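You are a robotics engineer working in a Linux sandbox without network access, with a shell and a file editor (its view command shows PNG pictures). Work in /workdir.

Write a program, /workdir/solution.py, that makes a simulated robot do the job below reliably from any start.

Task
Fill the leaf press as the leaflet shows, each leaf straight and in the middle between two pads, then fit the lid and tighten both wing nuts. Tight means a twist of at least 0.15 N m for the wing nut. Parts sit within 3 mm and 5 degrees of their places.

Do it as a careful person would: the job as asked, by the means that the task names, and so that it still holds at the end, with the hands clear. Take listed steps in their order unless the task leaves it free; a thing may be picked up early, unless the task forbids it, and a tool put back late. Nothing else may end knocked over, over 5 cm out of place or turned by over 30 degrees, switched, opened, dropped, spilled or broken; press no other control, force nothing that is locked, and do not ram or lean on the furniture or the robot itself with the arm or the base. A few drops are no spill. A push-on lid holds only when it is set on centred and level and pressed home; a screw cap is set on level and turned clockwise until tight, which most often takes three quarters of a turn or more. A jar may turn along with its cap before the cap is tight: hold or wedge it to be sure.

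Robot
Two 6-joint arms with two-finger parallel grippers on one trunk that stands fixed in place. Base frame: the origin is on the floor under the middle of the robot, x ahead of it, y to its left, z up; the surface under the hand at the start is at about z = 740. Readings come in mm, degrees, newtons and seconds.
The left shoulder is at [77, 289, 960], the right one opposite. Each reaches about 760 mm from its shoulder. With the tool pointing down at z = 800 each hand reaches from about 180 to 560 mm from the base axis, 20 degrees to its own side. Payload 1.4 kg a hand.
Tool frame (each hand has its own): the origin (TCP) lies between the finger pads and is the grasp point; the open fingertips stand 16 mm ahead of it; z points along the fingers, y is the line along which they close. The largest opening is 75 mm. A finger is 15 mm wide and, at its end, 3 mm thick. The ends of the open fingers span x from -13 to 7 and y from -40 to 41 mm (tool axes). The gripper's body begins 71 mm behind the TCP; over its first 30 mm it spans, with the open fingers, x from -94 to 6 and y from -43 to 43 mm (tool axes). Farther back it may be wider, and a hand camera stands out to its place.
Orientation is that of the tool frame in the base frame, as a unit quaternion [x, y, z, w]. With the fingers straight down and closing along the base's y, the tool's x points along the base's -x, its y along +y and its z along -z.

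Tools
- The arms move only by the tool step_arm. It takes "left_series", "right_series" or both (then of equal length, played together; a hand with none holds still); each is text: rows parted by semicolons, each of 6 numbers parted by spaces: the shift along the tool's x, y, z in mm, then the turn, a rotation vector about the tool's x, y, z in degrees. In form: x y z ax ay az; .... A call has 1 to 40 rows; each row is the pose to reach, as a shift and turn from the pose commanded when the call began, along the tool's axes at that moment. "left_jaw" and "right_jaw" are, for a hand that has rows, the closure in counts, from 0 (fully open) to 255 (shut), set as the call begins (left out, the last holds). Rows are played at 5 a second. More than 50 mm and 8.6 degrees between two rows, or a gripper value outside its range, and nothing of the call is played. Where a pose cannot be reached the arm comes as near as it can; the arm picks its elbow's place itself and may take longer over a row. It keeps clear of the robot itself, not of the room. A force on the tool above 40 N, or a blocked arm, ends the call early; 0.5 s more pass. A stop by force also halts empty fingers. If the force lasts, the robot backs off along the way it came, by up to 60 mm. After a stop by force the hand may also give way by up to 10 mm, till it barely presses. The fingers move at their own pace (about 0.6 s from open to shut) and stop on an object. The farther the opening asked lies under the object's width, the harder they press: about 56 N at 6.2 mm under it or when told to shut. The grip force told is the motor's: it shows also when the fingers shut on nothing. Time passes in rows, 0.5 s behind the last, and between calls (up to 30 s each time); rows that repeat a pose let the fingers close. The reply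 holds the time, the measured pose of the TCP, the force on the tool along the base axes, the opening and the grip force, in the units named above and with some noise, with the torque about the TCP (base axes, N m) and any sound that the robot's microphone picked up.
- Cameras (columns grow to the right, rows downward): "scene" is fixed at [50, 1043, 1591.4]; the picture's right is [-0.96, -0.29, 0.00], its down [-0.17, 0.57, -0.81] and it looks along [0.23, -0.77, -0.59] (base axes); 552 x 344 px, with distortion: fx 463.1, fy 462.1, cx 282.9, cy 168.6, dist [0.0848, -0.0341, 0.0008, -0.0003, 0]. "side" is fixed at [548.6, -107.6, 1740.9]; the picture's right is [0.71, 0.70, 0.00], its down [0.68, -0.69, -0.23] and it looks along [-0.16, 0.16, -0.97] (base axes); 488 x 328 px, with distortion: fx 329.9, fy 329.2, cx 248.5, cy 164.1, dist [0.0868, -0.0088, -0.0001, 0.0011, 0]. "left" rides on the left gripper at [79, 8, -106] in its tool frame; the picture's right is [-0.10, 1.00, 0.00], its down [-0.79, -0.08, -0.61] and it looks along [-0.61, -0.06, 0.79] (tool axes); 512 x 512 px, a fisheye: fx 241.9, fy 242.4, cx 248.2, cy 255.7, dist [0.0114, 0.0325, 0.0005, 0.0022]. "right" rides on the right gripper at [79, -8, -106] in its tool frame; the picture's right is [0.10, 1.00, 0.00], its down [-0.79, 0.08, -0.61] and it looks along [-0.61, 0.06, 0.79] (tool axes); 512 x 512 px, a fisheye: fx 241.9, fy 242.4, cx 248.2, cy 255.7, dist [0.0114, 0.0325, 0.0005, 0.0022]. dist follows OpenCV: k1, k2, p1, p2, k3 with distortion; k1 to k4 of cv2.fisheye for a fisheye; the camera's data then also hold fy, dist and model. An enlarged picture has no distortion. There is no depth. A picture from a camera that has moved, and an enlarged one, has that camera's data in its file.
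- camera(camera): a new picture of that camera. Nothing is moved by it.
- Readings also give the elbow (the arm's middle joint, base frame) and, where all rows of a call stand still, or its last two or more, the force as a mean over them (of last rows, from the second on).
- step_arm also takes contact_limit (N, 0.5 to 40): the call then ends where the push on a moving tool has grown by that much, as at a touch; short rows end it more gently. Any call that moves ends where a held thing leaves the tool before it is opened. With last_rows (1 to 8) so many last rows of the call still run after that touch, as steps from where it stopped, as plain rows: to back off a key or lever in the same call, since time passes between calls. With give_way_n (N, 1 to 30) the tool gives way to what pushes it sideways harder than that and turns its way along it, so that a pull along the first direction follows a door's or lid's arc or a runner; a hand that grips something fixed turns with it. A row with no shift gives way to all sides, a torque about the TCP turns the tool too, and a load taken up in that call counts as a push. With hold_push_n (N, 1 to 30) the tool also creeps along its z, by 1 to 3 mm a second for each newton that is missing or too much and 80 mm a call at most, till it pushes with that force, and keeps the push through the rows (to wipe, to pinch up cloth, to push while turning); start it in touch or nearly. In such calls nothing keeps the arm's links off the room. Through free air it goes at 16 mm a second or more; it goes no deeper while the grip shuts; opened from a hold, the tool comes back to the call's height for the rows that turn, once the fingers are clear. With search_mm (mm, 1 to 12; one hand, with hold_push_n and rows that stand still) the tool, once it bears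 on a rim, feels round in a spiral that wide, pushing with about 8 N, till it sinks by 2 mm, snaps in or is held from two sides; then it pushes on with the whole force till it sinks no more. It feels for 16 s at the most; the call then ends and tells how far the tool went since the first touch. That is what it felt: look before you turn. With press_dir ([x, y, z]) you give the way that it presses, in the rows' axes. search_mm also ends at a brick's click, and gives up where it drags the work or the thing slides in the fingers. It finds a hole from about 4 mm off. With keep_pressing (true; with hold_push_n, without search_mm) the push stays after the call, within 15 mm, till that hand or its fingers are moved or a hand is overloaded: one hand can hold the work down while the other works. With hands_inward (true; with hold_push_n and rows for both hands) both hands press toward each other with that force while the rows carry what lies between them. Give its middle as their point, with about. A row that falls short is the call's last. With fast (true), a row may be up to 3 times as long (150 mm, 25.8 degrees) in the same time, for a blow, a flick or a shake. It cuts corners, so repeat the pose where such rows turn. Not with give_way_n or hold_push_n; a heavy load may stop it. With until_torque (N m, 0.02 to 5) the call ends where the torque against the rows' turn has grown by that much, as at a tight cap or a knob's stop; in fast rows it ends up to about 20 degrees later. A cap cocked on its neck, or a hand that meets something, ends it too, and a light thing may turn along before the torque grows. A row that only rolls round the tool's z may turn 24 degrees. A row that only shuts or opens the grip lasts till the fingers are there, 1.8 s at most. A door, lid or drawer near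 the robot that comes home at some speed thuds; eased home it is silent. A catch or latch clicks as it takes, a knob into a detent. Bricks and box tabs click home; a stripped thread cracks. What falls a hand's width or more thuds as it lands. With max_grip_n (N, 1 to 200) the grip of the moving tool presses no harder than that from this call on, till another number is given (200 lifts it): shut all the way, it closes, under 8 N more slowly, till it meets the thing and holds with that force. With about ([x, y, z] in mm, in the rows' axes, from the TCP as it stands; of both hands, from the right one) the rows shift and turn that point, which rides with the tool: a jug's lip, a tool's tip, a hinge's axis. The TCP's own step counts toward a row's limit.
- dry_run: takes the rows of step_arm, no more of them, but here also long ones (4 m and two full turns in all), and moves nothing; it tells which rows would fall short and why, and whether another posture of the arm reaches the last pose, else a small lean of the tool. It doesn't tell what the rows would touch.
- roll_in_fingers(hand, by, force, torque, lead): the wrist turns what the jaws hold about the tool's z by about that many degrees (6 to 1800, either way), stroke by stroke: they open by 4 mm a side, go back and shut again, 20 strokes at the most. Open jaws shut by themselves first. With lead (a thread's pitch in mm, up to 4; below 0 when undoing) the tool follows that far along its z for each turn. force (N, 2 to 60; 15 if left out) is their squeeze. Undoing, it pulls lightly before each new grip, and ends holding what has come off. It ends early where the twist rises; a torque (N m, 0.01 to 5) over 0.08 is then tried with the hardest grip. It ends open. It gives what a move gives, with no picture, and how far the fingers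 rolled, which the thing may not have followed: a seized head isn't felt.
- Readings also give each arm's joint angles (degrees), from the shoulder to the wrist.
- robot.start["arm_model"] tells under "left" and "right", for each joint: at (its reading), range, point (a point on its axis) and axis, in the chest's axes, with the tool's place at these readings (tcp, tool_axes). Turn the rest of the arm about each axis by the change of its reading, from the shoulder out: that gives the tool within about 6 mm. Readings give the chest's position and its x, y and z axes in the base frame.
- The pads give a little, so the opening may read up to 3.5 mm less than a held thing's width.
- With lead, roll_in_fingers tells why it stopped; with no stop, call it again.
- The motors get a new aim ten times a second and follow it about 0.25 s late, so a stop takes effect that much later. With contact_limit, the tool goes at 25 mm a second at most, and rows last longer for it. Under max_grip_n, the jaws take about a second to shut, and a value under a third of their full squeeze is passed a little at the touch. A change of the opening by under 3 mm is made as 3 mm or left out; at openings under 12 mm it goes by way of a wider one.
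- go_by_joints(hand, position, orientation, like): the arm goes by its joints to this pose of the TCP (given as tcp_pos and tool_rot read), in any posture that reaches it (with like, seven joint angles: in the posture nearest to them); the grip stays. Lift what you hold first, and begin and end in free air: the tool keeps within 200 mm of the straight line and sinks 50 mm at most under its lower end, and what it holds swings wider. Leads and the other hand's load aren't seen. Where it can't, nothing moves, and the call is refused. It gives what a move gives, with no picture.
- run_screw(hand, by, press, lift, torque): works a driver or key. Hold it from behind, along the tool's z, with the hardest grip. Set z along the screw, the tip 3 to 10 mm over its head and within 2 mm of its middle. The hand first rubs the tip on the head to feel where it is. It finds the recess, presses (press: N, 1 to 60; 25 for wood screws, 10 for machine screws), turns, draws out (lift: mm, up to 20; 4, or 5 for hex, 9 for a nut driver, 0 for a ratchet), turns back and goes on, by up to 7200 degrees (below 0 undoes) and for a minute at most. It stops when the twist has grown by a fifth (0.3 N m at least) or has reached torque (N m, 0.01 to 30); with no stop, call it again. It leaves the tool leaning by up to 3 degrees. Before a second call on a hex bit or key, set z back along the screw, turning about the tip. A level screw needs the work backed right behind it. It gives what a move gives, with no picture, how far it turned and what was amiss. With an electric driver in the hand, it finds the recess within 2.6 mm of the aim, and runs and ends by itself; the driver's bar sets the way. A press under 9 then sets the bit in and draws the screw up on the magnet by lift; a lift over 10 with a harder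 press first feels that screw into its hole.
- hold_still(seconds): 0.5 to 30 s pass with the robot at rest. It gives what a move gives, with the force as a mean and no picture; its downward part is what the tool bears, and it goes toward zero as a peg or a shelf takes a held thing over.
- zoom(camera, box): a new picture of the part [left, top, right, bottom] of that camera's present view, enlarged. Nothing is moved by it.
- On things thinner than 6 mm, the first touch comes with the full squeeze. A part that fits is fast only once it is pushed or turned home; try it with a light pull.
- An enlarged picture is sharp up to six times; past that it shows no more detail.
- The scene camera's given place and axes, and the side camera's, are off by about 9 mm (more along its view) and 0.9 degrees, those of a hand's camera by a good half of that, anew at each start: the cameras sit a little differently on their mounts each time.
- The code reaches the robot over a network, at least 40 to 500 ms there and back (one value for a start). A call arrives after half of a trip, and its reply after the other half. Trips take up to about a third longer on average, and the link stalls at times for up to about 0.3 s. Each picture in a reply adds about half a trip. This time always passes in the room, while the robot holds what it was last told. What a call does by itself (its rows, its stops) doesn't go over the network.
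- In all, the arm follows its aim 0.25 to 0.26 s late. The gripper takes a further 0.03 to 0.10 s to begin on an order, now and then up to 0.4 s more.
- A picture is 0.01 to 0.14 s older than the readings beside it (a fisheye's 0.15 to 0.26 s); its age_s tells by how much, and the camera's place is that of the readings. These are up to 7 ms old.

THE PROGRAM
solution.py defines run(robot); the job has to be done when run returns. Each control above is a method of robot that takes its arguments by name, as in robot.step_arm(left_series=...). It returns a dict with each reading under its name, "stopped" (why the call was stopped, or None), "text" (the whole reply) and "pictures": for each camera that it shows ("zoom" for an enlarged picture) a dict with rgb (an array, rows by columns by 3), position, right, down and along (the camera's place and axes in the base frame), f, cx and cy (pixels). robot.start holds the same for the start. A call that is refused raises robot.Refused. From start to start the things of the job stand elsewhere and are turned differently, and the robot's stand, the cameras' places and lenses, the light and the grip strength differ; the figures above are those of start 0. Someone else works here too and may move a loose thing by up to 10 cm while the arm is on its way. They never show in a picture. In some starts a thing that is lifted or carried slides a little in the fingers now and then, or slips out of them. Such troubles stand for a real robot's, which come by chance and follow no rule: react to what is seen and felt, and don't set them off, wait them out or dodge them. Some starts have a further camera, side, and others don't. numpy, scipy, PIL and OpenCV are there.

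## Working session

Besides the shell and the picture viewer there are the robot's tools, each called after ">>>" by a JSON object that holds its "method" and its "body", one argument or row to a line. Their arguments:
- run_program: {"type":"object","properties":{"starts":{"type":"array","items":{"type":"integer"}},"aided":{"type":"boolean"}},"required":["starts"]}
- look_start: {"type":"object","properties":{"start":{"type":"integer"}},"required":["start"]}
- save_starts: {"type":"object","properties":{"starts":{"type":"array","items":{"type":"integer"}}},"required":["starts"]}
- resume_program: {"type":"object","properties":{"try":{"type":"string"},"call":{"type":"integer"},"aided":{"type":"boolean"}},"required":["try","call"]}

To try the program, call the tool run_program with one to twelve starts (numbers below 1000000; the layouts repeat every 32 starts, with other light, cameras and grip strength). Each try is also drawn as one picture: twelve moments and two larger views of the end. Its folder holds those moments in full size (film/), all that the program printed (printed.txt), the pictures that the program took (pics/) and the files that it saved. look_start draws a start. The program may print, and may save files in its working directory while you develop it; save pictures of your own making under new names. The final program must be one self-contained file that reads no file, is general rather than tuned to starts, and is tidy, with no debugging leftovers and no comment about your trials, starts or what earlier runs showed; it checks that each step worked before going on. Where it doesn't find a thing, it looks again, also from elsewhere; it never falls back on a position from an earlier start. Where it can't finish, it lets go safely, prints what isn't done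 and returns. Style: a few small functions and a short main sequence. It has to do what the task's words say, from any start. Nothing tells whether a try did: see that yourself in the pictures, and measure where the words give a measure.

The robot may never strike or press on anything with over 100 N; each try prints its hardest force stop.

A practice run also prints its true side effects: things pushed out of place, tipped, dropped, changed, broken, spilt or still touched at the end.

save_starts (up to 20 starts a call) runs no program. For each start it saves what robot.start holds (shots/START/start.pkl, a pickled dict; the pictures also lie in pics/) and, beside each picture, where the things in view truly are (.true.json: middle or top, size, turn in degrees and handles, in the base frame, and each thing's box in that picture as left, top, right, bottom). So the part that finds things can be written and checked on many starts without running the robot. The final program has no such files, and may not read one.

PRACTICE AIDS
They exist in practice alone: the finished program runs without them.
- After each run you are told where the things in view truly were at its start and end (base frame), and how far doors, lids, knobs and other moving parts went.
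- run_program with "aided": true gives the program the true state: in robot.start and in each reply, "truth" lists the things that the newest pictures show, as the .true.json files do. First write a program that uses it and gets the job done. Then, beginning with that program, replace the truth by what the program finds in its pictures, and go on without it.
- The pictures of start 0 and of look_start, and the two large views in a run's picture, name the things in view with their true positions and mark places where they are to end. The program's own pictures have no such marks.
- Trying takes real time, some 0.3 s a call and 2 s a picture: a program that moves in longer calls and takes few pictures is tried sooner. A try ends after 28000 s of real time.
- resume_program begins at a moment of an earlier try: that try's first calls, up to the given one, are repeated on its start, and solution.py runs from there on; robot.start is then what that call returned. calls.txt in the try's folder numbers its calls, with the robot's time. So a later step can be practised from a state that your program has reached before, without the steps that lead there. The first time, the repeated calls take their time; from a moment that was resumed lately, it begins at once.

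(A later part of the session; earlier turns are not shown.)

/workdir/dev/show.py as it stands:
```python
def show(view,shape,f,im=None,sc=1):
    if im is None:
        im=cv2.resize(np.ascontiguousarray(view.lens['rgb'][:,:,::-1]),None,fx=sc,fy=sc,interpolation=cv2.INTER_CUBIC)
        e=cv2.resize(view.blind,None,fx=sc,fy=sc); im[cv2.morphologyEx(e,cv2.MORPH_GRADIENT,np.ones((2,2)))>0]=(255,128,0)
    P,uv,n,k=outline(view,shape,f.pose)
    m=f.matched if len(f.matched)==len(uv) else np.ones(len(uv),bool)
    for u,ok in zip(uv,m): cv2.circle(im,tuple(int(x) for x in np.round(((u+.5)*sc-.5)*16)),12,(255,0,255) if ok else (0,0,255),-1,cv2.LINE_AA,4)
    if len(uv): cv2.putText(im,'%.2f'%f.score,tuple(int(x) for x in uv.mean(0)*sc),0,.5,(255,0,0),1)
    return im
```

```bash
cd /workdir && cat src/g_nuts.py src/z_main.py dev/trace.py dev/mk.sh dev/brief.py
```

```text
# ---------------------------------------------------------------- where the press stands

HUB_GRIP = 2.5
"""How far above a nut's underside the fingertips hold its hub."""
NUT_IN_HAND = (3, 1, 4, 1, 4, 3)
PITCH, TIGHT = 1.0, 0.3


def bolt_tip(press, arm):
    """The tip of the bolt that is on this arm's side."""
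    return carry(press, [np.sign(press[1, 0]) * arm.sign * BOLT_X, 0, BOLT_TOP])


def steadying_hand(press, arm, heights):
    """How this arm can hold its own end of the lid, leaning away from the other end, or None."""
    end = press @ turn(z=90 + 90 * np.sign(press[1, 0]) * arm.sign)
    for tilt in (55, 51, 47):
        hand = end @ tips_at(-BOLT_X + 3, 0, FULL - BOARD + 2.5, 0, tilt)
        if clears(hand, heights) and arm.reaches(hand, shift(z=40) @ hand):
            return hand
    return None


def suits(cell, press):
    """Whether both arms reach the press, and each can turn the nut on its side while the other holds the lid."""
    full = cell.layers == LAYERS
    heights = cell.chart.heights() if full else np.full(AREA.shape[:2], TABLE)
    for arm in cell.arms:
        tip = bolt_tip(press, arm)
        turning = [tips_at(*tip + 14 * UP, arm.bearing(tip) + yaw) for yaw in (100, 45, 0, -45, -90)]
        if abs(press[1, 0]) < 0.6 or not arm.reaches(*turning) or steadying_hand(press, arm, heights) is None:
            return False
    return full or all(arm.distance(press[:3, 3]) < 490 for arm in cell.arms)


def press_places(cell):
    """Bare places for the press, the best first. It is best across the table and between the arms."""
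    places = cell.chart.places(HALF_LENGTH, HALF_WIDTH, range(0, 180, 10))
    ends = BOLT_X * np.c_[np.cos(np.radians(places[:, 2])), np.sin(np.radians(places[:, 2]))]
    bolts, middles = ([norm(places[:, :2] + share * arm.sign * ends - arm.pivots[0, :2], axis=1) for arm in cell.arms]
                      for share in (1, 0))
    common = 0.05 * norm(places[:, :2] - cell.press[:2, 3], axis=1) - 3 * np.minimum(places[:, 3], 30)
    common += np.maximum(np.max(middles, axis=0) - 440, 0) + np.maximum(270 - places[:, 0], 0)
    across = np.maximum(abs(np.array(bolts) - 350) - 70, 0).sum(0) + np.maximum(abs(places[:, 2] - 90) - 15, 0)
    best = [level(x, y, TABLE + FEET, yaw) for x, y, yaw, _ in places[np.argsort(common + across)[:40]]]
    best = [T for T in best if suits(cell, T)][:8]
    if cell.layers != LAYERS:
        best += [level(x, y, TABLE + FEET, yaw) for x, y, yaw, _ in places[np.argsort(common)[:8]]]
    return best


def place_press(cell):
    """Moves the press, if need be, to where both arms can work on it."""
    cell.survey()
    cell.check_press(cell.nearest_arm(cell.press[:3, 3]))
    if suits(cell, cell.press):
        return
    plan = plan_move(cell, BASE, cell.press, [T @ turn(z=flip) for T in press_places(cell) for flip in (0, 180)])
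    if plan is None:
        raise Trouble("there is no room for the press within reach of both hands")
    arm, grasp, goal = plan
    held = pick(cell, arm, BASE, cell.press, grasp)
    if held is None:
        raise Trouble("the press has been moved")
    set_down(arm, shift(z=0.5) @ goal @ inv(held), OPEN)
    cell.press = goal
    cell.check_press(arm)
    if apart(cell.press, goal) > 10:
        raise Trouble("the press is not where it was put")


# ---------------------------------------------------------------- loose nuts

def sight_nut(arm, place, margin=25):
    """Looks closely at a nut that may be at this place on the table. Returns its pose or None."""
    found = fit_nut(arm.look_closely(place + box(20, 20, 0, 20), margin), place)
    return found.pose if found.score > 0.75 else None


def middle_of(nut):
    """The place on the table under a nut."""
    return np.r_[carry(nut, [0, 0, 10])[:2], TABLE]


def locate_nut(cell, hint):
    if hint is not None:
        arm = cell.use(cell.nearest_arm(hint))
        arm.face(hint, 110)
        nut = sight_nut(arm, hint, margin=35)
        if nut is not None:
            return nut
    for side in (0, 1):
        for arm, view in cell.lookouts(side):
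            for place in spot_nuts(view, cell.press):
                nut = sight_nut(arm, place)
                if nut is not None:
                    return nut
    raise Trouble("no loose wing nut is to be seen")


def is_upright(nut):
    return tilt_of(nut) < 20


def nut_hand(nut, heading, tilt):
    """The hand that takes a loose nut, with the lowest corner of its fingertips beside the nut's middle."""
    x, y, _ = carry(nut, [0, 0, 13])
    z = lowest(nut, NUT.points) + (HUB_GRIP if is_upright(nut) else 0.6)
    ahead = 5.75 * np.cos(np.radians(tilt)) * np.clip(tilt / 30, -1, 1)
    return level(x, y, z, heading) @ tips_at(ahead, 0, 0, 0, tilt)


def can_take(arm, hand, heights):
    return clears(hand, heights) and arm.can_grasp(hand)


def hub_grasp(nut, arms, heights):
    """One of these arms and the heading with which it can take a standing nut from straight above, or None."""
    for arm, flip in product(arms, (0, 180)) if is_upright(nut) else ():
        if can_take(arm, nut_hand(nut, yaw_of(nut) + flip, 0), heights):
            return arm, yaw_of(nut) + flip
    return None


def uprighting_grasps(nut):
    """Heading and tilt of a hand that holds a lying nut by its wing tips, and the tilt that stands it up."""
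    top = np.degrees(np.arctan2(nut[1, 2], nut[0, 2]))
    return [] if is_upright(nut) else [(top + 180, 47, -40), (top + 180, 47, -37), (top, -30, 56), (top, -30, 53)]


def plain_grasps(nut):
    """The same for a hand that only carries a nut."""
    return [(yaw_of(nut) + skew + quarter, tilt, tilt)
            for skew in (0, -22, 22, 45) for tilt in (0, 20, 35, 47) for quarter in (0, 180, 90, 270)]


def plan_restaging(cell, nut, turners):
    """An arm, a grasp and a place for the nut from which it is nearer to being taken by its hub."""
    heights = cell.chart.heights(cell.press)
    places = cell.chart.places(15, 15, [0], cell.press)
    reach = np.min([abs(norm(places[:, :2] - arm.pivots[0, :2], axis=1) - 380) for arm in turners], axis=0)
    places = places[np.argsort(np.maximum(reach, 50) - 3 * np.minimum(places[:, 3], 30))][:400, :2]
    places = places[np.sort(np.unique(places // 40, axis=0, return_index=True)[1])]
    for (heading, tilt, put_tilt), arm in product(uprighting_grasps(nut) + plain_grasps(nut), cell.arms):
        hand = nut_hand(nut, heading, tilt)
        if not can_take(arm, hand, heights):
            continue
        for place, yaw in product(places, (0, -40, 40, -75, 75, -100, 100)):
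            put = hand_at(*place, TABLE, arm.bearing(place) + yaw, put_tilt)
            put = shift(z=TABLE + 0.8 - lowest(put @ inv(hand) @ nut, NUT.points)) @ put
            then = put @ inv(hand) @ nut
            if tilt != put_tilt:
                then = level(*then[:2, 3], TABLE, yaw_of(then))
            if can_take(arm, put, heights) and is_handy(cell, then, turners, heights):
                return arm, (heading, tilt), put
    raise Trouble("a wing nut lies where it cannot be taken")


def is_handy(cell, nut, turners, heights):
    if is_upright(nut):
        return hub_grasp(nut, turners, heights) is not None
    return any(can_take(arm, nut_hand(nut, heading, tilt), heights)
               for (heading, tilt, _), arm in product(uprighting_grasps(nut)[:1], cell.arms))


def grip_nut(cell, arm, nut, heading, tilt, width):
    """Takes a nut that was seen at this pose. Returns its pose in the hand, or None if it has been moved."""
    cell.use(arm).travel(arm.over(nut_hand(nut, heading, tilt), 40), width)
    seen = sight_nut(arm, middle_of(nut))
    if seen is None or is_upright(seen) != is_upright(nut):
        return None
    turned = wrap(yaw_of(seen) - yaw_of(nut), 180 if is_upright(nut) else 360)
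    if norm(middle_of(seen) - middle_of(nut)) > 18 or abs(turned) > 10:
        return None
    arm.settle(nut_hand(seen, heading + turned, tilt), within=0.8, tries=3)
    held = inv(arm.pose) @ seen
    arm.take(30, carry(held, NUT.points))
    arm.rise(30)
    if arm.width < 4:
        raise Trouble("the wing nut is not between the fingers")
    return held


def fetch_nut(cell, turners):
    """Takes a nut upright by its hub with one of these arms. Returns that arm and the nut's pose in its hand."""
    hint = None
    for _ in range(9):
        nut = locate_nut(cell, hint)
        direct, hint = hub_grasp(nut, turners, cell.chart.heights(cell.press)), middle_of(nut)
        if direct is not None:
            arm, heading = direct
            held = grip_nut(cell, arm, nut, heading, 0, width=32)
            if held is not None:
                return arm, arm.measure_load(NUT, held, spread=NUT_IN_HAND)
        else:
            arm, (heading, tilt), put = plan_restaging(cell, nut, turners)
            held = grip_nut(cell, arm, nut, heading, tilt, width=54)
            if held is not None:
                arm.travel(arm.over(put, 12))
                arm.settle(put, within=1.2, tries=2)
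                arm.release(arm.width + 16)
                arm.rise(40)
                hint = middle_of(put @ held)
    raise Trouble("no wing nut can be taken by its hub")


# ---------------------------------------------------------------- nuts on the bolts

def steady(cell, arm):
    """Holds the press by this arm's end of the lid."""
    if cell.steadying is arm:
        return
    heights = cell.chart.heights()
    for _ in range(3):
        hand = steadying_hand(cell.press, arm, heights)
        if hand is None:
            break
        grasp = inv(cell.press) @ hand
        cell.use(arm).travel(shift(z=40) @ hand, OPEN, height=CRUISE + 20)
        if cell.sight_press(arm) is None:
            cell.find_press()
            continue
        arm.settle(cell.press @ grasp, within=1.0, tries=3)
        arm.grip(35)
        if abs(arm.width - 55) < 4:
            cell.steadying = arm
            cell.parked.discard(cell.other(arm))
            return
        arm.release()
        arm.rise(40)
    raise Trouble("the press cannot be held")


def turn_about(arm, point, degrees, sink, step=7.0, **options):
    """Turns the hand about the upright line through a point. Returns why it stopped, or None."""
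    start, q, postures = arm.pose, arm.q, []
    for share in np.linspace(0, 1, int(abs(degrees) / step) + 2)[1:]:
        q = arm.solve(shift(*point) @ level(0, 0, -sink * share, degrees * share) @ shift(*-point) @ start, q, 0.3)
        if q is None:
            raise Trouble(f"the {arm.side} hand cannot turn the nut")
        postures.append(q)
    arm.aim = arm.q
    return arm.play(postures + postures[-1:], **options)


def start_nut(cell):
    """Fetches a nut, sets it on a free bolt and gives it a first half turn. Returns the arm on whose side it is."""
    arm, held = fetch_nut(cell, [arm for arm in cell.arms if arm not in cell.nuts])
    steady(cell, cell.other(arm))

    def hand(height):
        tip = bolt_tip(cell.press, arm)
        return level(*tip + height * UP, arm.bearing(tip) + 92 + yaw_of(DOWN @ held)) @ inv(held)

    arm.travel(hand(28), height=CRUISE + 20)
    arm.settle(hand(20), tries=1)
    if cell.sight_press(arm) is None:
        raise Trouble("the press cannot be measured")
    held = arm.measure_load(NUT, held, spread=NUT_IN_HAND)
    arm.settle(hand(3), within=0.6)
    arm.slide(hand(-4), step=1.5)
    turn_about(arm, bolt_tip(cell.press, arm), -184, sink=1.5)
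    guess = flattened(arm.pose @ held)
    arm.release(54)
    sight_nut_on_bolt(cell, arm, guess)
    return arm


def sight_nut_on_bolt(cell, arm, guess):
    """Measures the nut on this arm's bolt and returns its pose."""
    view = arm.look_closely(carry(guess, NUT.points), margin=12)
    guesses = [guess @ level(0, 0, z, yaw) for z in (0, -4, 4) for yaw in (0, 25, -25, 50, -50, 75, -75)]
    found = best_fit(view, NUT, guesses, (4, 4, 3, 2, 2, 25), reach=4, enough=0.92)
    if found.score < 0.7 or tilt_of(found.pose) > 7 or apart(found.pose, guess) > 8:
        raise Trouble("a wing nut is not on its bolt")
    nut = flattened(found.pose)
    cell.nuts[arm] = inv(cell.press) @ nut
    return nut


def stroke_start(arm, nut):
    """The hand that takes a nut on its bolt with as much clockwise travel as it can, and that travel."""
    bearing = arm.bearing(nut[:3, 3])
    start = wrap(yaw_of(nut) - bearing - 15, 180) + 15
    return tips_at(*nut[:3, 3] + (HUB_GRIP + 0.8) * UP, bearing + start), start + 90


def stroke(cell, arm, nut):
    """Grips the nut's hub and turns it by up to half a turn. Returns its pose, the turn and whether it got hard."""
    bearing = arm.bearing(nut[:3, 3])
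    hand, _ = stroke_start(arm, nut)
    swing = wrap(yaw_of(hand @ DOWN) - bearing) - wrap(yaw_of(arm.pose @ DOWN) - bearing)
    if abs(swing) > 5:
        turn_about(arm, nut[:3, 3], swing, sink=0)
    nut = sight_nut_on_bolt(cell, arm, nut)
    hand, travel = stroke_start(arm, nut)
    arm.settle(hand, within=1.2, tries=2)
    arm.grip(45)
    if abs(arm.width - 2 * HUB_RADIUS) > 4:
        raise Trouble("the fingers are not on the wing nut's hub")
    held, before = inv(arm.pose) @ nut, arm.q[5]
    stopped = turn_about(arm, nut[:3, 3], -travel, sink=PITCH * travel / 360, step=5.5, until_torque=TIGHT)
    nut, turned = flattened(arm.pose @ held), abs(arm.q[5] - before)
    arm.release(54)
    return nut, turned, stopped is not None


def screw_down(cell, arm, gap=None):
    """Turns the nut on this arm's side until it is about so far over the lid, or else until it is tight."""
    if cell.steadying is not cell.other(arm):
        steady(cell, cell.other(arm))
        arm.travel(shift(z=30) @ stroke_start(arm, cell.press @ cell.nuts[arm])[0], 54, height=CRUISE + 20)
        if cell.sight_press(arm) is None:
            raise Trouble("the press cannot be measured")
    nut, was_hard = cell.press @ cell.nuts[arm], False
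    for _ in range(36):
        if gap is not None and cell.nuts[arm][2, 3] < FULL + gap:
            return
        nut, turned, hard = stroke(cell, arm, nut)
        if hard and was_hard and turned < 25:
            return
        was_hard = hard
    raise Trouble("a wing nut does not get tight")


def fill_and_close(cell):
    for arm in cell.arms:
        cell.align_camera(arm)
    cell.find_press()
    cell.calibrate(4)
    persist(place_press, cell)
    cell.calibrate(6)
    persist(free_the_leaves, cell)
    for kind in LAYERS:
        persist(add_layer, cell, kind)
    persist(place_press, cell)
    first = persist(start_nut, cell)
    persist(screw_down, cell, first, 2.0)
    second = persist(start_nut, cell)
    for arm in (second, first, second):
        persist(screw_down, cell, arm)


def run(robot):
    cell = Cell(robot)
    try:
        fill_and_close(cell)
    except Trouble as trouble:
        print(f"Not done, because {trouble}.")
        empty_hands(cell)
    for arm in cell.arms:
        cell.park(arm)

import pickle,time,sys
np.set_printoptions(suppress=True,linewidth=190,precision=2)
NOW=[0.0,0]
def P(T): return 'None' if T is None else '(%.1f %.1f %.1f y%.1f t%.1f)'%(*T[:3,3],yaw_of(T),tilt_of(T))
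def log(*a): print('[%.0f p%d]'%tuple(NOW),*a)
def after(owner,name,report):
    f=owner[name] if isinstance(owner,dict) else getattr(owner,name)
    def g(*a,**k):
        try: r=f(*a,**k)
        except Trouble as e:
            if not getattr(e,'told',0): log('TROUBLE in',name,':',e); e.told=1
            raise
        s=report(r,*a,**k)
        if s: log(name,s)
        return r
    g.__name__=name
    owner.__setitem__(name,g) if isinstance(owner,dict) else setattr(owner,name,g)
LAST=[None,0,0]
def _bf(r,view,shape,guesses,spread,*a,**k):
    if not k.get('keep') and (LAST[0] is None or LAST[1]!=NOW[1] or LAST[2] is not shape or r.score>LAST[0].score): LAST[:]=r,NOW[1],shape
    with open('fits.pkl','ab') as f: pickle.dump(dict(n=NOW[1],lens={k:v for k,v in view.lens.items() if k!='rgb'},camera=view.camera,blind=np.packbits(view.blind),shape=vars(shape),guess=guesses[0],spread=spread,pose=r.pose,matched=r.matched,score=r.score),f)
after(globals(),'best_fit',_bf)
def _note(r,arm,reply,*a):
    NOW[0]=reply['t']
    if reply.get('stopped'): return arm.side+' STOP '+reply['stopped'][:150]
    x=[l for l in reply.get('text','').split('\n') if l.startswith(('sound','heard','microphone','note'))]
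    if x: return str(x)
after(Arm,'note',_note)
def _pic(r,*a,**k): NOW[1]+=1
after(Arm,'look',_pic); after(Arm,'look_closely',_pic)
def sc(): f=LAST[0]; return 's%.2f r%.2f post%.2f hole%.2f'%(f.score,f.roughness,f.share('post'),f.share('hole'))
after(Cell,'sight',lambda r,c,arm,kind,g,*a,**k:f'{arm.side} {kind.name} {P(g)} -> {P(r)} {sc()}')
BL=[None]
def _fb(r,view,top,h):
    BL[0]=r; _bf(r,view,Shape("pad",posts=bolts(h)),[r.pose],None,keep=1)
after(globals(),'fit_bolts',_fb)
def _sp(r,c,arm,*a,**k):
    b,BL[0]=BL[0],None
    return f'{arm.side} {"MISSED" if r is None else P(c.press)} top{P(LAST[0].pose)} s{LAST[0].score:.2f} '+('post%.2f'%LAST[0].share('post') if b is None else 'bolts %.2f n%d off%s'%(b.share('post'),len(b.matched),to_six(inv(b.pose)@LAST[0].pose)[[0,1,2,5]].round(1)))
after(Cell,'sight_press',_sp)
after(Arm,'find_fingers',lambda r,arm:f'{arm.side} {to_six(r.pose)} {r.score:.2f}')
after(Arm,'measure_load',lambda r,arm,shape,g,*a,**k:f'{to_six(inv(g)@r)} w{arm.width} {sc()}')
G=globals()
after(G,'plan_move',lambda r,c,kind,pose,goals,*a,**k:f'{kind.name} {P(pose)} '+('NONE' if r is None else f'{r[0].side} at{r[1][0,3]:.0f} tilt{np.degrees(np.arctan2(r[1][0,2],-r[1][2,2])):.0f} -> {P(r[2])}'))
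after(G,'pick',lambda r,c,arm,kind,*a:f'{kind.name} '+('MOVED' if r is None else f'w{arm.width}'))
after(G,'rake',lambda r,c,kind,pose:f'{kind.name} {P(pose)} -> {P(r)}')
after(G,'misplaced',lambda r,c,arm,kind,flip:f'{kind.name} {"OK" if r is None else "BAD"} {to_six(inv(c.press@turn(z=flip)@shift(z=c.filling))@LAST[0].pose)} {sc()}')
for n in ('thread_on','lay_leaf','look_past_load','place_press','fetch','steady','start_nut','fetch_nut','empty_hands'): after(G,n,lambda r,*a,**k:None)
after(G,'sight_nut',lambda r,arm,p,*a,**k:f'{arm.side} {p[:2]} -> {P(r)}')
after(G,'sight_nut_on_bolt',lambda r,c,arm,g:f'{arm.side} {to_six(inv(g)@LAST[0].pose).round(1)} in press {c.nuts[arm][:3,3].round(1)} s{LAST[0].score:.2f}')
after(G,'side_view_error',lambda r,*a:str(to_six(r)[[0,1,2,5]].round(1)))
after(G,'stroke',lambda r,c,arm,n:f'{arm.side} turned {r[1]:.0f} hard {r[2]}')
after(G,'grip_nut',lambda r,c,arm,nut,h,t,*a,**k:f'{arm.side} rel{wrap(h-yaw_of(nut)):.0f} tilt{t} '+('MOVED' if r is None else f'w{arm.width}'))
after(G,'plan_restaging',lambda r,*a:f'{r[0].side} {r[1]} put {P(r[2])}')
after(G,'turn_about',lambda r,arm,p,deg,*a,**k:f'{arm.side} {deg:.0f} F{arm.force} M{arm.moment} w{arm.width}' if deg<0 else None)

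CALLS=[0]
def count_calls(robot):
    class R:
        start=robot.start; Refused=robot.Refused
        def __getattr__(s,n):
            f=getattr(robot,n)
            def g(*a,**k):
                r=f(*a,**k); CALLS[0]+=1; R.last=r
                if 'truth' in r and r['truth']: R.truth=r['truth']
                return r
            return g
    return R()
def freeze(cell):
    K=[BASE,LID,BLOTTER,RED,YELLOW,GREEN]
    d=dict(vars(cell)); arms=cell.arms
    st=dict(arms=[{k:v for k,v in vars(a).items() if k not in('robot','reply','lens')} for a in arms],marks=cell.calibration.marks,
        sightings=[(arms.index(s[0]),*s[1:]) for s in cell.calibration.sightings],bare=np.packbits(cell.chart.bare),steep=(cell.chart.steepness*100).astype(np.uint8),
        layers=[K.index(k) for k in cell.layers],parked=[arms.index(a) for a in cell.parked],steadying=None if cell.steadying is None else arms.index(cell.steadying),
        nuts={arms.index(a):T for a,T in cell.nuts.items()},rest={k:v for k,v in d.items() if k not in('nuts','arms','left','right','calibration','chart','layers','parked','steadying')},now=list(NOW),calls=CALLS[0])
    return st
def thaw(robot,st):
    K=[BASE,LID,BLOTTER,RED,YELLOW,GREEN]
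    cell=Cell.__new__(Cell); arms=[]
    for d in st['arms']:
        a=Arm.__new__(Arm); vars(a).update(d); a.robot=robot; arms.append(a); a.lens=robot.camera(camera=a.side)['pictures'][a.side]; NOW[1]+=1
    cell.arms=cell.left,cell.right=tuple(arms); cell.calibration=Calibration(cell.arms); cell.calibration.marks=st['marks']
    cell.calibration.sightings=[(arms[s[0]],*s[1:]) for s in st['sightings']]; cell.chart=Chart()
    cell.chart.bare=np.unpackbits(st['bare'])[:cell.chart.bare.size].reshape(cell.chart.bare.shape)>0; cell.chart.steepness=st['steep']/100
    cell.layers=[K[i] for i in st['layers']]; cell.parked={arms[i] for i in st['parked']}; cell.steadying=None if st['steadying'] is None else arms[st['steadying']]
    vars(cell).update(st['rest']); cell.nuts={arms[i]:T for i,T in st.get('nuts',{}).items()}; CALLS[0]+=st['calls']; return cell
def show_truth(cell,names=('press','pad','leaf','lid','nut')):
    R=cell.left.robot
    if 'truth' not in R.start: return
    r=R.camera(camera='scene'); NOW[1]+=1
    for t in r['truth']:
        if norm(np.array(t['centre'][:2])-cell.press[:2,3])<90: print('    T',t['name'],t['centre'],t.get('size'),t.get('yaw'),t.get('tilt'))
def _persist(r,step,cell,*a,**k):
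    show_truth(cell)
    pickle.dump(freeze(cell),open('state_%d.pkl'%CALLS[0],'wb')); return f'== DONE {step.__name__} {getattr(a[0],"name","") if a else ""} call {CALLS[0]} cpu {time.process_time():.0f}'
after(G,'persist',_persist)
_init=Cell.__init__
Cell.__init__=lambda s,robot:_init(s,count_calls(robot))
#!/bin/bash
cd /workdir; cat src/[a-y]_*.py "$@" > solution.py; python3 -m py_compile solution.py && rm -rf __pycache__
"""brief.py RUN [from_t [to_t]] : condensed log"""
import sys,glob,re
d=glob.glob('/workdir/runs/%s*'%sys.argv[1])[0]; a=float(sys.argv[2]) if len(sys.argv)>2 else 0; b=float(sys.argv[3]) if len(sys.argv)>3 else 1e9
pat=sys.argv[4] if len(sys.argv)>4 else r'TROUBLE|DONE|STOP|BAD|MISSED|MOVED|Not done|rake|NONE|misplaced|side_view|Error'
t=0
for l in open(d+'/printed.txt'):
    m=re.match(r'\[(\d+) ',l)
    if m: t=int(m[1])
    if a<=t<=b and re.search(pat,l): print(l.rstrip().replace('persist == ','').replace(' post0.00','').replace(' hole0.00','').replace('; the commanded pose is now the measured one','')[:170])
```

```bash
cd /workdir && python3 dev/brief.py 022_start1 1403 2480 'TROUBLE|DONE|STOP|stroke|MISSED|sight_press|nut|steady' | cut -c1-190 | head -150
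```

```text
[1403 p181] sight_press right (306.4 93.5 742.2 y85.2 t0.0) top(299.3 91.6 744.4 y79.8 t2.6) s0.75 bolts 0.97 n35 off[1.9 0.7 1.3 0.4]
[1427 p182] sight_press right (300.5 88.1 741.9 y88.2 t0.0) top(299.8 91.0 742.0 y88.1 t1.2) s0.92 bolts 0.83 n52 off[ 1.9  0.7  0.5 -0.1]
[1445 p183] sight_press left (296.5 93.6 742.0 y89.0 t0.0) top(296.3 94.1 748.0 y89.0 t0.6) s0.83 bolts 0.16 n25 off[-0.2 -0.7  5.7 -0.1]
[1468 p185] TROUBLE in sight_nut_on_bolt : a wing nut is not on its bolt
Trying again, because a wing nut is not on its bolt.
[1489 p187] sight_nut left [333.25 224.12] -> (326.2 221.4 748.1 y114.3 t116.7)
[1494 p188] sight_nut left [334.34 225.09] -> (317.7 219.9 748.9 y113.5 t116.6)
[1509 p188] grip_nut left rel-90 tilt-30 w37.6
[1530 p189] sight_nut left [476.27 178.3 ] -> (484.5 183.8 738.3 y33.2 t0.8)
[1534 p190] sight_nut left [484.58 183.65] -> (483.3 185.7 737.9 y33.5 t1.4)
[1549 p190] grip_nut left rel0 tilt0 w13.9
[1559 p192] sight_press right (301.0 99.8 742.3 y89.1 t0.0) top(301.5 97.0 740.5 y89.4 t1.7) s0.79 bolts 0.67 n58 off[ 0.6 -0.5 -3.   0.3]
[1575 p193] sight_press left (298.5 87.4 742.4 y89.7 t0.0) top(299.5 91.4 736.8 y89.4 t1.2) s0.90 bolts 0.68 n34 off[ 3.9 -1.  -6.  -0.4]
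[1600 p195] sight_nut_on_bolt left [ 0.2  0.1  0.3  0.1  0.8 -1.3] in press [67.7 -1.1 52.6] s1.00
[1600 p195] DONE start_nut  call 688 cpu 57
[1607 p196] sight_nut_on_bolt left [-1.1 -0.3 -1.  -1.1 -0.9 -0.3] in press [68.8 -1.5 51.6] s0.98
[1623 p196] stroke left turned 159 hard False
[1630 p197] sight_nut_on_bolt left [ 1.6 -0.6 -2.3  1.1  0.9  0.2] in press [69.3 -2.1 50.6] s1.00
[1646 p197] stroke left turned 163 hard False
[1653 p198] sight_nut_on_bolt left [-1.   0.9 -1.1 -1.  -0.9 -0. ] in press [69.7 -2.3 50.6] s0.98
[1672 p198] stroke left turned 164 hard False
[1678 p199] sight_nut_on_bolt left [ 1.5 -0.8 -1.5  1.   0.9  0.5] in press [69.8 -2.6 50.3] s1.00
[1697 p199] stroke left turned 163 hard False
[1704 p200] sight_nut_on_bolt left [-1.3  1.1 -1.9 -1.1 -1.   0.5] in press [71.2 -2.1 49.9] s0.97
[1723 p200] stroke left turned 164 hard False
[1729 p201] sight_nut_on_bolt left [ 0.3  0.1 -2.   1.   0.8 -0.1] in press [71.5 -2.2 49.2] s1.00
[1745 p201] stroke left turned 164 hard False
[1752 p202] sight_nut_on_bolt left [-0.9  0.3 -1.6 -1.  -1.  -0.1] in press [71.4 -2.3 48.7] s1.00
[1768 p202] stroke left turned 162 hard False
[1774 p203] sight_nut_on_bolt left [ 1.2 -1.3 -1.6  1.   1.   0.4] in press [71.7 -2.5 48.4] s0.98
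[1793 p203] stroke left turned 163 hard False
[1800 p204] sight_nut_on_bolt left [-1.   0.7 -1.6 -1.1 -1.  -0.1] in press [72.  -2.  47.8] s1.00
[1819 p204] stroke left turned 162 hard False
[1825 p205] sight_nut_on_bolt left [ 1.5 -0.7 -1.8  1.1  1.1  0.2] in press [72.3 -1.6 47.1] s0.98
[1844 p205] stroke left turned 163 hard False
[1851 p206] sight_nut_on_bolt left [-1.   0.8 -1.2 -1.  -1.2  0.6] in press [71.8 -1.4 46.7] s0.96
[1870 p206] stroke left turned 163 hard False
[1876 p207] sight_nut_on_bolt left [ 1.4 -0.9 -1.5  1.1  1.   0.4] in press [72.4 -1.8 46.6] s0.99
[1892 p207] stroke left turned 163 hard False
[1899 p208] sight_nut_on_bolt left [-2.   1.1 -1.9 -1.1 -0.9  0.1] in press [72.6 -2.1 45.5] s0.97
[1918 p208] stroke left turned 163 hard False
[1924 p209] sight_nut_on_bolt left [ 1.2  0.6 -1.5  1.3  0.8  0.1] in press [72.5 -1.4 45.1] s1.00
[1940 p209] stroke left turned 163 hard False
[1947 p210] sight_nut_on_bolt left [-1.2  0.8 -2.1 -1.2 -1.   0.5] in press [72.5 -1.  44.5] s0.98
[1963 p210] stroke left turned 164 hard False
[1969 p211] sight_nut_on_bolt left [ 1.2 -1.2 -1.6  1.1  0.9  0.4] in press [71.8 -2.1 44.1] s1.00
[1988 p211] stroke left turned 163 hard False
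[1994 p212] sight_nut_on_bolt left [-2.3  0.1 -1.5 -1.1 -0.8  0.7] in press [71.8 -2.1 43.6] s1.00
[2014 p212] stroke left turned 164 hard False
[2020 p213] sight_nut_on_bolt left [ 1.2 -0.6 -1.8  1.1  0.9  0.3] in press [71.6 -1.7 43.1] s0.99
[2036 p213] stroke left turned 163 hard False
[2042 p214] sight_nut_on_bolt left [-1.   0.2 -1.5 -1.1 -0.9  0.2] in press [71.5 -1.6 42.9] s1.00
[2059 p214] stroke left turned 163 hard False
[2065 p215] sight_nut_on_bolt left [ 1.7 -1.5 -2.2  1.3  1.   0.3] in press [71.6 -2.8 41.9] s0.95
[2078 p215] note left STOP stopped in row 7 (left hand): the torque grew by the amount asked
[2079 p215] stroke left turned 25 hard True
[2079 p216] sight_nut_on_bolt left [-1.6  0.6  0.   1.3  1.  18.6] in press [70.  -5.  42.4] s0.97
[2092 p216] note left STOP stopped in row 6 (left hand): the torque grew by the amount asked
[2094 p216] stroke left turned 18 hard True
[2094 p216] DONE screw_down  call 825 cpu 60
[2111 p217] sight_press left (298.4 92.1 742.0 y87.5 t0.0) top(297.8 90.7 736.3 y87.5 t1.9) s0.89 bolts 0.29 n31 off[-1.3  2.1 -6.5  0.3]
[2127 p218] sight_press right (311.7 88.0 742.0 y86.2 t0.0) top(310.4 85.3 753.9 y86.2 t3.7) s0.72 bolts 0.22 n41 off[-1.3 -0.1 12.7 -0.3]
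[2127 p219] sight_nut_on_bolt right [  4.   -1.7   0.5   0.4   0.9 -43.5] in press [-64.1   8.7  50.5] s1.00
[2144 p219] stroke right turned 132 hard False
[2150 p220] sight_nut_on_bolt right [-0.4  0.6  0.1 -0.5 -1.2  0.2] in press [-64.6  10.1  49.6] s0.99
[2169 p220] stroke right turned 168 hard False
[2176 p221] sight_nut_on_bolt right [ 1.2 -0.4  0.2  0.4  1.2  0. ] in press [-64.7  10.4  49. ] s0.95
[2194 p221] stroke right turned 167 hard False
[2201 p222] sight_nut_on_bolt right [-0.3  1.1  0.6 -0.4 -1.3  0.4] in press [-65.   10.5  48.7] s0.95
[2220 p222] stroke right turned 167 hard False
[2226 p223] sight_nut_on_bolt right [ 1.1 -0.6  0.1  0.3  1.1  0.8] in press [-65.5  11.2  47.8] s0.98
[2245 p223] stroke right turned 168 hard False
[2252 p224] sight_nut_on_bolt right [  3.2   2.    0.8  -0.3  -1.1 -16.9] in press [-65.5  13.4  47.8] s0.96
[2271 p224] stroke right turned 151 hard False
[2277 p225] sight_nut_on_bolt right [ 1.5 -1.4  0.   0.4  0.9  0.4] in press [-65.6  13.6  47. ] s0.97
[2296 p225] stroke right turned 168 hard False
[2302 p226] sight_nut_on_bolt right [-1.2  1.6  0.2 -0.2 -1.  -0.2] in press [-66.1  13.6  46.3] s0.99
[2322 p226] stroke right turned 167 hard False
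[2328 p227] sight_nut_on_bolt right [ 1.2 -1.1  0.6  0.3  1.   1.1] in press [-65.9  13.3  45.8] s0.95
[2347 p227] stroke right turned 168 hard False
[2353 p228] sight_nut_on_bolt right [-0.5  1.3 -0.1 -0.3 -0.9  0.2] in press [-66.2  13.2  45.2] s0.94
[2373 p228] stroke right turned 168 hard False
[2379 p229] sight_nut_on_bolt right [ 1.1 -0.8  1.   0.4  0.8  0.9] in press [-66.3  13.2  45. ] s0.94
[2398 p229] stroke right turned 169 hard False
[2404 p230] sight_nut_on_bolt right [-1.2  0.8 -0.2 -0.2 -1.   0.3] in press [-66.6  13.5  44.1] s1.00
[2421 p230] stroke right turned 168 hard False
[2427 p231] sight_nut_on_bolt right [ 0.8 -0.7  0.6  0.4  0.9  1. ] in press [-66.6  13.4  43.9] s0.96
[2441 p231] note right STOP stopped in row 27 (right hand): the torque grew by the amount asked
[2443 p231] stroke right turned 121 hard True
[2443 p232] sight_nut_on_bolt right [ 0.6  1.7 -0.5  0.3  1.8 19. ] in press [-68.1  13.1  43.1] s1.00
[2455 p232] note right STOP stopped in row 6 (right hand): the torque grew by the amount asked
[2457 p232] stroke right turned 18 hard True
[2457 p232] DONE screw_down  call 930 cpu 64
[2473 p233] sight_press right MISSED top(316.6 81.2 753.4 y87.0 t5.4) s0.35
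```

```bash
cd /workdir && python3 dev/brief.py 022_start1 2457 2700 '.' | cut -c1-190 | head -60; ls runs/022_start1 runs/022_start1/film; tail -30 runs/022_start1/printed.txt | cut -c1-400
```

```text
[2457 p232] stroke right turned 18 hard True
[2457 p232] DONE screw_down  call 930 cpu 64
[2473 p233] sight_press right MISSED top(316.6 81.2 753.4 y87.0 t5.4) s0.35
[2483 p235] sight_press left (395.3 81.7 742.0 y75.8 t0.0) top(398.4 79.6 771.3 y75.8 t4.4) s0.71 bolts 0.00 n24 off[-1.3 -3.5 29.3  0.1]
[2493 p236] sight_press right MISSED top(398.9 79.1 752.0 y80.0 t9.3) s0.62
[2503 p238] sight_press left (431.6 67.6 742.0 y66.3 t0.0) top(436.1 63.8 789.6 y66.3 t7.0) s0.82 bolts 0.10 n80 off[-0.4 -7.  48.1 -0.2]
[2513 p239] sight_press right MISSED top(433.0 81.5 749.2 y55.7 t7.4) s0.43
[2523 p241] sight_press left MISSED top(532.4 73.8 741.8 y89.3 t0.4) s0.03
[2523 p242] sight_press left MISSED top(490.6 13.0 739.0 y22.9 t1.1) s0.05
[2528 p244] sight_press left MISSED top(524.9 48.7 744.0 y55.7 t1.3) s0.45
[2533 p246] sight_press left MISSED top(496.6 66.4 741.4 y55.5 t0.8) s0.50
[2537 p248] sight_press left MISSED top(516.7 64.3 742.4 y55.1 t0.9) s0.49
[2545 p250] sight_press right (516.2 9.8 742.0 y57.5 t0.0) top(515.4 10.0 757.8 y57.5 t0.9) s0.72 bolts 0.10 n89 off[-1.   0.7 15.5  0. ]
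[2545 p250] TROUBLE in steady : the press cannot be held
Trying again, because the press cannot be held.
[2554 p251] sight_press right MISSED top(514.5 -27.5 748.7 y62.0 t4.6) s0.52
[2563 p253] sight_press left MISSED top(546.9 19.5 740.7 y101.6 t2.3) s0.09
[2568 p255] sight_press left MISSED top(557.2 22.7 746.1 y64.1 t2.2) s0.51
[2572 p257] sight_press left MISSED top(525.7 46.6 752.8 y66.2 t2.3) s0.51
[2572 p258] sight_press left MISSED top(535.4 -30.1 744.4 y117.7 t0.4) s0.12
[2578 p260] sight_press left MISSED top(551.7 -20.5 736.1 y108.0 t1.3) s0.11
[2586 p262] sight_press right MISSED top(569.0 -25.0 746.8 y81.9 t1.0) s0.45
[2590 p264] sight_press right (615.0 -18.3 742.2 y89.2 t0.0) top(614.3 -17.7 736.6 y89.1 t0.7) s0.86 bolts 0.54 n37 off[ 0.5  0.5 -6.2 -0.1]
[2590 p264] TROUBLE in steady : the press cannot be held
Trying again, because the press cannot be held.
[2596 p264] TROUBLE in steady : the press cannot be held
Trying again, because the press cannot be held.
[2600 p264] TROUBLE in steady : the press cannot be held
Trying again, because the press cannot be held.
[2602 p264] TROUBLE in steady : the press cannot be held
Not done, because the press cannot be held.
runs/022_start1:
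calls.txt
film
film.png
fits.pkl
pics
printed.txt
solution.py
state_128.pkl
state_215.pkl
state_241.pkl
state_270.pkl
state_302.pkl
state_330.pkl
state_361.pkl
state_389.pkl
state_408.pkl
state_555.pkl
state_579.pkl
state_66.pkl
state_688.pkl
state_825.pkl
state_930.pkl
state_98.pkl

runs/022_start1/film:
00_0s.png
01_54s.png
02_135s.png
03_222s.png
04_349s.png
05_670s.png
06_833s.png
07_1142s.png
08_1407s.png
09_1736s.png
10_2379s.png
11_2607s.png
[2457 p232] persist == DONE screw_down  call 930 cpu 64
[2473 p233] sight_press right MISSED top(316.6 81.2 753.4 y87.0 t5.4) s0.35 post0.00
[2483 p235] sight_press left (395.3 81.7 742.0 y75.8 t0.0) top(398.4 79.6 771.3 y75.8 t4.4) s0.71 bolts 0.00 n24 off[-1.3 -3.5 29.3  0.1]
[2493 p236] sight_press right MISSED top(398.9 79.1 752.0 y80.0 t9.3) s0.62 post0.00
[2503 p238] sight_press left (431.6 67.6 742.0 y66.3 t0.0) top(436.1 63.8 789.6 y66.3 t7.0) s0.82 bolts 0.10 n80 off[-0.4 -7.  48.1 -0.2]
[2513 p239] sight_press right MISSED top(433.0 81.5 749.2 y55.7 t7.4) s0.43 post0.00
[2523 p241] sight_press left MISSED top(532.4 73.8 741.8 y89.3 t0.4) s0.03 post0.00
[2523 p242] sight_press left MISSED top(490.6 13.0 739.0 y22.9 t1.1) s0.05 post0.00
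[2528 p244] sight_press left MISSED top(524.9 48.7 744.0 y55.7 t1.3) s0.45 post0.00
[2533 p246] sight_press left MISSED top(496.6 66.4 741.4 y55.5 t0.8) s0.50 post0.00
[2537 p248] sight_press left MISSED top(516.7 64.3 742.4 y55.1 t0.9) s0.49 post0.00
[2545 p250] sight_press right (516.2 9.8 742.0 y57.5 t0.0) top(515.4 10.0 757.8 y57.5 t0.9) s0.72 bolts 0.10 n89 off[-1.   0.7 15.5  0. ]
[2545 p250] TROUBLE in steady : the press cannot be held
Trying again, because the press cannot be held.
[2554 p251] sight_press right MISSED top(514.5 -27.5 748.7 y62.0 t4.6) s0.52 post0.00
[2563 p253] sight_press left MISSED top(546.9 19.5 740.7 y101.6 t2.3) s0.09 post0.00
[2568 p255] sight_press left MISSED top(557.2 22.7 746.1 y64.1 t2.2) s0.51 post0.00
[2572 p257] sight_press left MISSED top(525.7 46.6 752.8 y66.2 t2.3) s0.51 post0.00
[2572 p258] sight_press left MISSED top(535.4 -30.1 744.4 y117.7 t0.4) s0.12 post0.00
[2578 p260] sight_press left MISSED top(551.7 -20.5 736.1 y108.0 t1.3) s0.11 post0.00
[2586 p262] sight_press right MISSED top(569.0 -25.0 746.8 y81.9 t1.0) s0.45 post0.00
[2590 p264] sight_press right (615.0 -18.3 742.2 y89.2 t0.0) top(614.3 -17.7 736.6 y89.1 t0.7) s0.86 bolts 0.54 n37 off[ 0.5  0.5 -6.2 -0.1]
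[2590 p264] TROUBLE in steady : the press cannot be held
Trying again, because the press cannot be held.
[2596 p264] TROUBLE in steady : the press cannot be held
Trying again, because the press cannot be held.
[2600 p264] TROUBLE in steady : the press cannot be held
Trying again, because the press cannot be held.
[2602 p264] TROUBLE in steady : the press cannot be held
Not done, because the press cannot be held.
```

View /workdir/runs/022_start1/film.png

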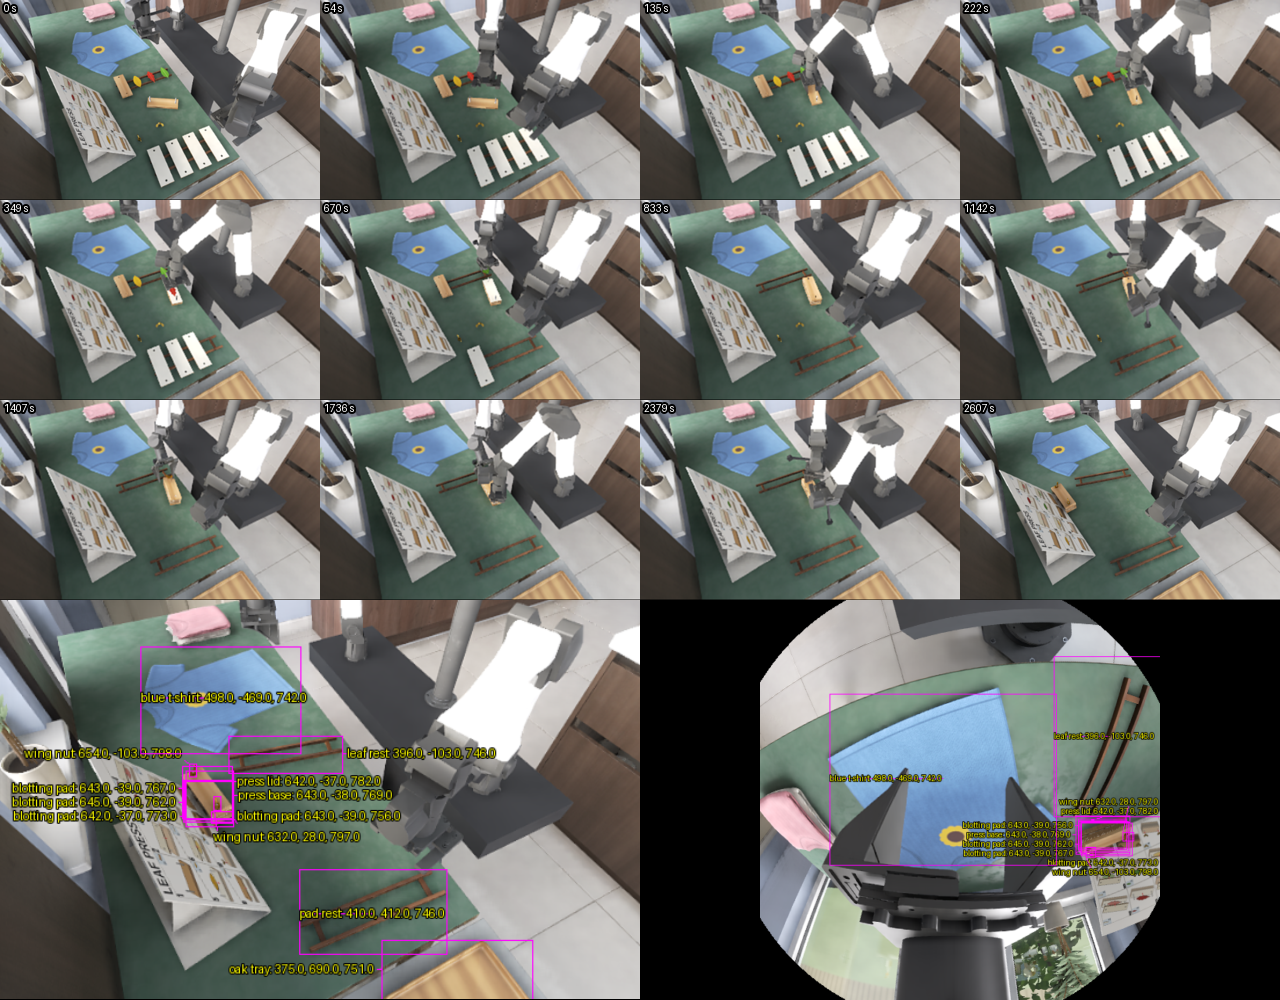

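```bash
cd /workdir && cat dev/fits.py dev/tile.py dev/lib.py | head -120; ls runs/022_start1/pics | sed -n '1,10p'; ls runs/022_start1/pics | wc -l; sed -n 925,960p runs/022_start1/calls.txt | cut -c1-220
```

```text
exec(open('/workdir/dev/lib.py').read())
def load_fits(d):
    pics=[p for p in sorted(glob.glob(d+'/pics/*.png'),key=lambda p:int(os.path.basename(p).split('_')[0])) if int(os.path.basename(p).split('_')[0])>0]
    out=[]
    with open(d+'/fits.pkl','rb') as f:
        while 1:
            try: r=pickle.load(f)
            except EOFError: break
            r['file']=pics[r['n']-1] if r['n']<=len(pics) else None; out.append(r)
    return out,pics
def view_of(r):
    rgb=cv2.imread(r['file'])[...,::-1]; v=View(dict(r['lens'],rgb=rgb),r['camera']); v.blind=np.unpackbits(r['blind'])[:rgb.shape[0]*rgb.shape[1]].reshape(rgb.shape[:2])
    sh=Shape(**{k:x for k,x in r['shape'].items() if k not in ('points','spacing')}); return v,sh
if __name__=='__main__':
    d=glob.glob('/workdir/runs/%s*'%sys.argv[1])[0]; F,pics=load_fits(d); ims=[]
    for n in map(int,sys.argv[2:]):
        rs=[r for r in F if r['n']==n]; im=None
        if not rs: im=cv2.imread(pics[n-1])
        for mat in dict.fromkeys(r['shape']['material'] for r in rs):
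            r=max((r for r in rs if r['shape']['material']==mat),key=lambda r:r['score']); v,sh=view_of(r); f=Fit(r['pose'],r['matched']); im=show(v,sh,f,im)
        cv2.putText(im,'p%d'%n,(4,20),0,.7,(0,255,255),2); ims.append(im)
    k=len(ims); tile(ims,'/workdir/view/t.png',min(k,3 if k<7 else 4),1.0 if k<3 else .8 if k<7 else .6)
import sys, cv2, numpy as np
def tile(files,out,cols=3,sc=1.0,labels=True):
    ims=[]
    for f in files:
        im=cv2.imread(f) if isinstance(f,str) else f
        if sc!=1: im=cv2.resize(im,None,fx=sc,fy=sc,interpolation=cv2.INTER_CUBIC if sc>1 else cv2.INTER_AREA)
        if isinstance(f,str) and labels: cv2.putText(im,f.split('/')[-1][:-4],(4,16),0,0.5,(0,255,255),1)
        ims.append(im)
    h=max(i.shape[0] for i in ims); w=max(i.shape[1] for i in ims)
    cols=min(cols,len(ims))
    rows=(len(ims)+cols-1)//cols
    M=np.zeros((rows*h,cols*w,3),np.uint8)
    for k,im in enumerate(ims):
        M[k//cols*h:k//cols*h+im.shape[0],k%cols*w:k%cols*w+im.shape[1]]=im
    cv2.imwrite(out,M)
if __name__=='__main__':
    tile(sys.argv[4:],sys.argv[1],int(sys.argv[2]),float(sys.argv[3]))
import glob,pickle,sys,os,json
for f in sorted(glob.glob('/workdir/src/[a-y]_*.py')): exec(compile(open(f).read(),f,'exec'))
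sys.path.insert(0,'/workdir/dev')
from tile import tile
class Fake:
    def __init__(s,i): s.start=pickle.load(open(f'/workdir/shots/{i}/start.pkl','rb'))
def truth(i):
    T={}
    for f in glob.glob(f'/workdir/shots/{i}/pics/*.true.json'):
        for t in json.load(open(f))['things']: T[(t['name'],tuple(t['centre']))]=t
    return list(T.values())
exec(open('/workdir/dev/show.py').read())
000_left.json
000_left.png
000_right.json
000_right.png
000_scene.json
000_scene.png
000_side.json
000_side.png
004_zoom.json
004_zoom.png
536
925 2443.1 s zoom
926 2446.3 s step_arm
927 2449.0 s step_arm
928 2452.6 s step_arm
929 2455.0 s step_arm
930 2456.9 s step_arm
931 2458.7 s step_arm
932 2460.8 s step_arm
933 2461.9 s step_arm
934 2466.8 s step_arm
935 2468.5 s step_arm
936 2472.8 s step_arm
937 2473.2 s zoom
938 2474.8 s step_arm
939 2479.3 s step_arm
940 2482.8 s step_arm
941 2483.1 s camera
942 2484.3 s zoom
943 2488.4 s step_arm
944 2492.9 s step_arm
945 2493.3 s zoom
946 2494.9 s step_arm
947 2499.2 s step_arm
948 2502.7 s step_arm
949 2503.1 s camera
950 2504.3 s zoom
951 2508.4 s step_arm
952 2512.9 s step_arm
953 2513.2 s zoom
954 2514.8 s step_arm
955 2519.1 s step_arm
956 2522.6 s step_arm
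957 2523.0 s camera
958 2524.3 s zoom
959 2525.2 s zoom
960 2527.8 s step_arm
```

```bash
cd /workdir && python3 dev/fits.py 022_start1 217 218 232 233 234 235 236 237 238
```

```text
(no output)
```

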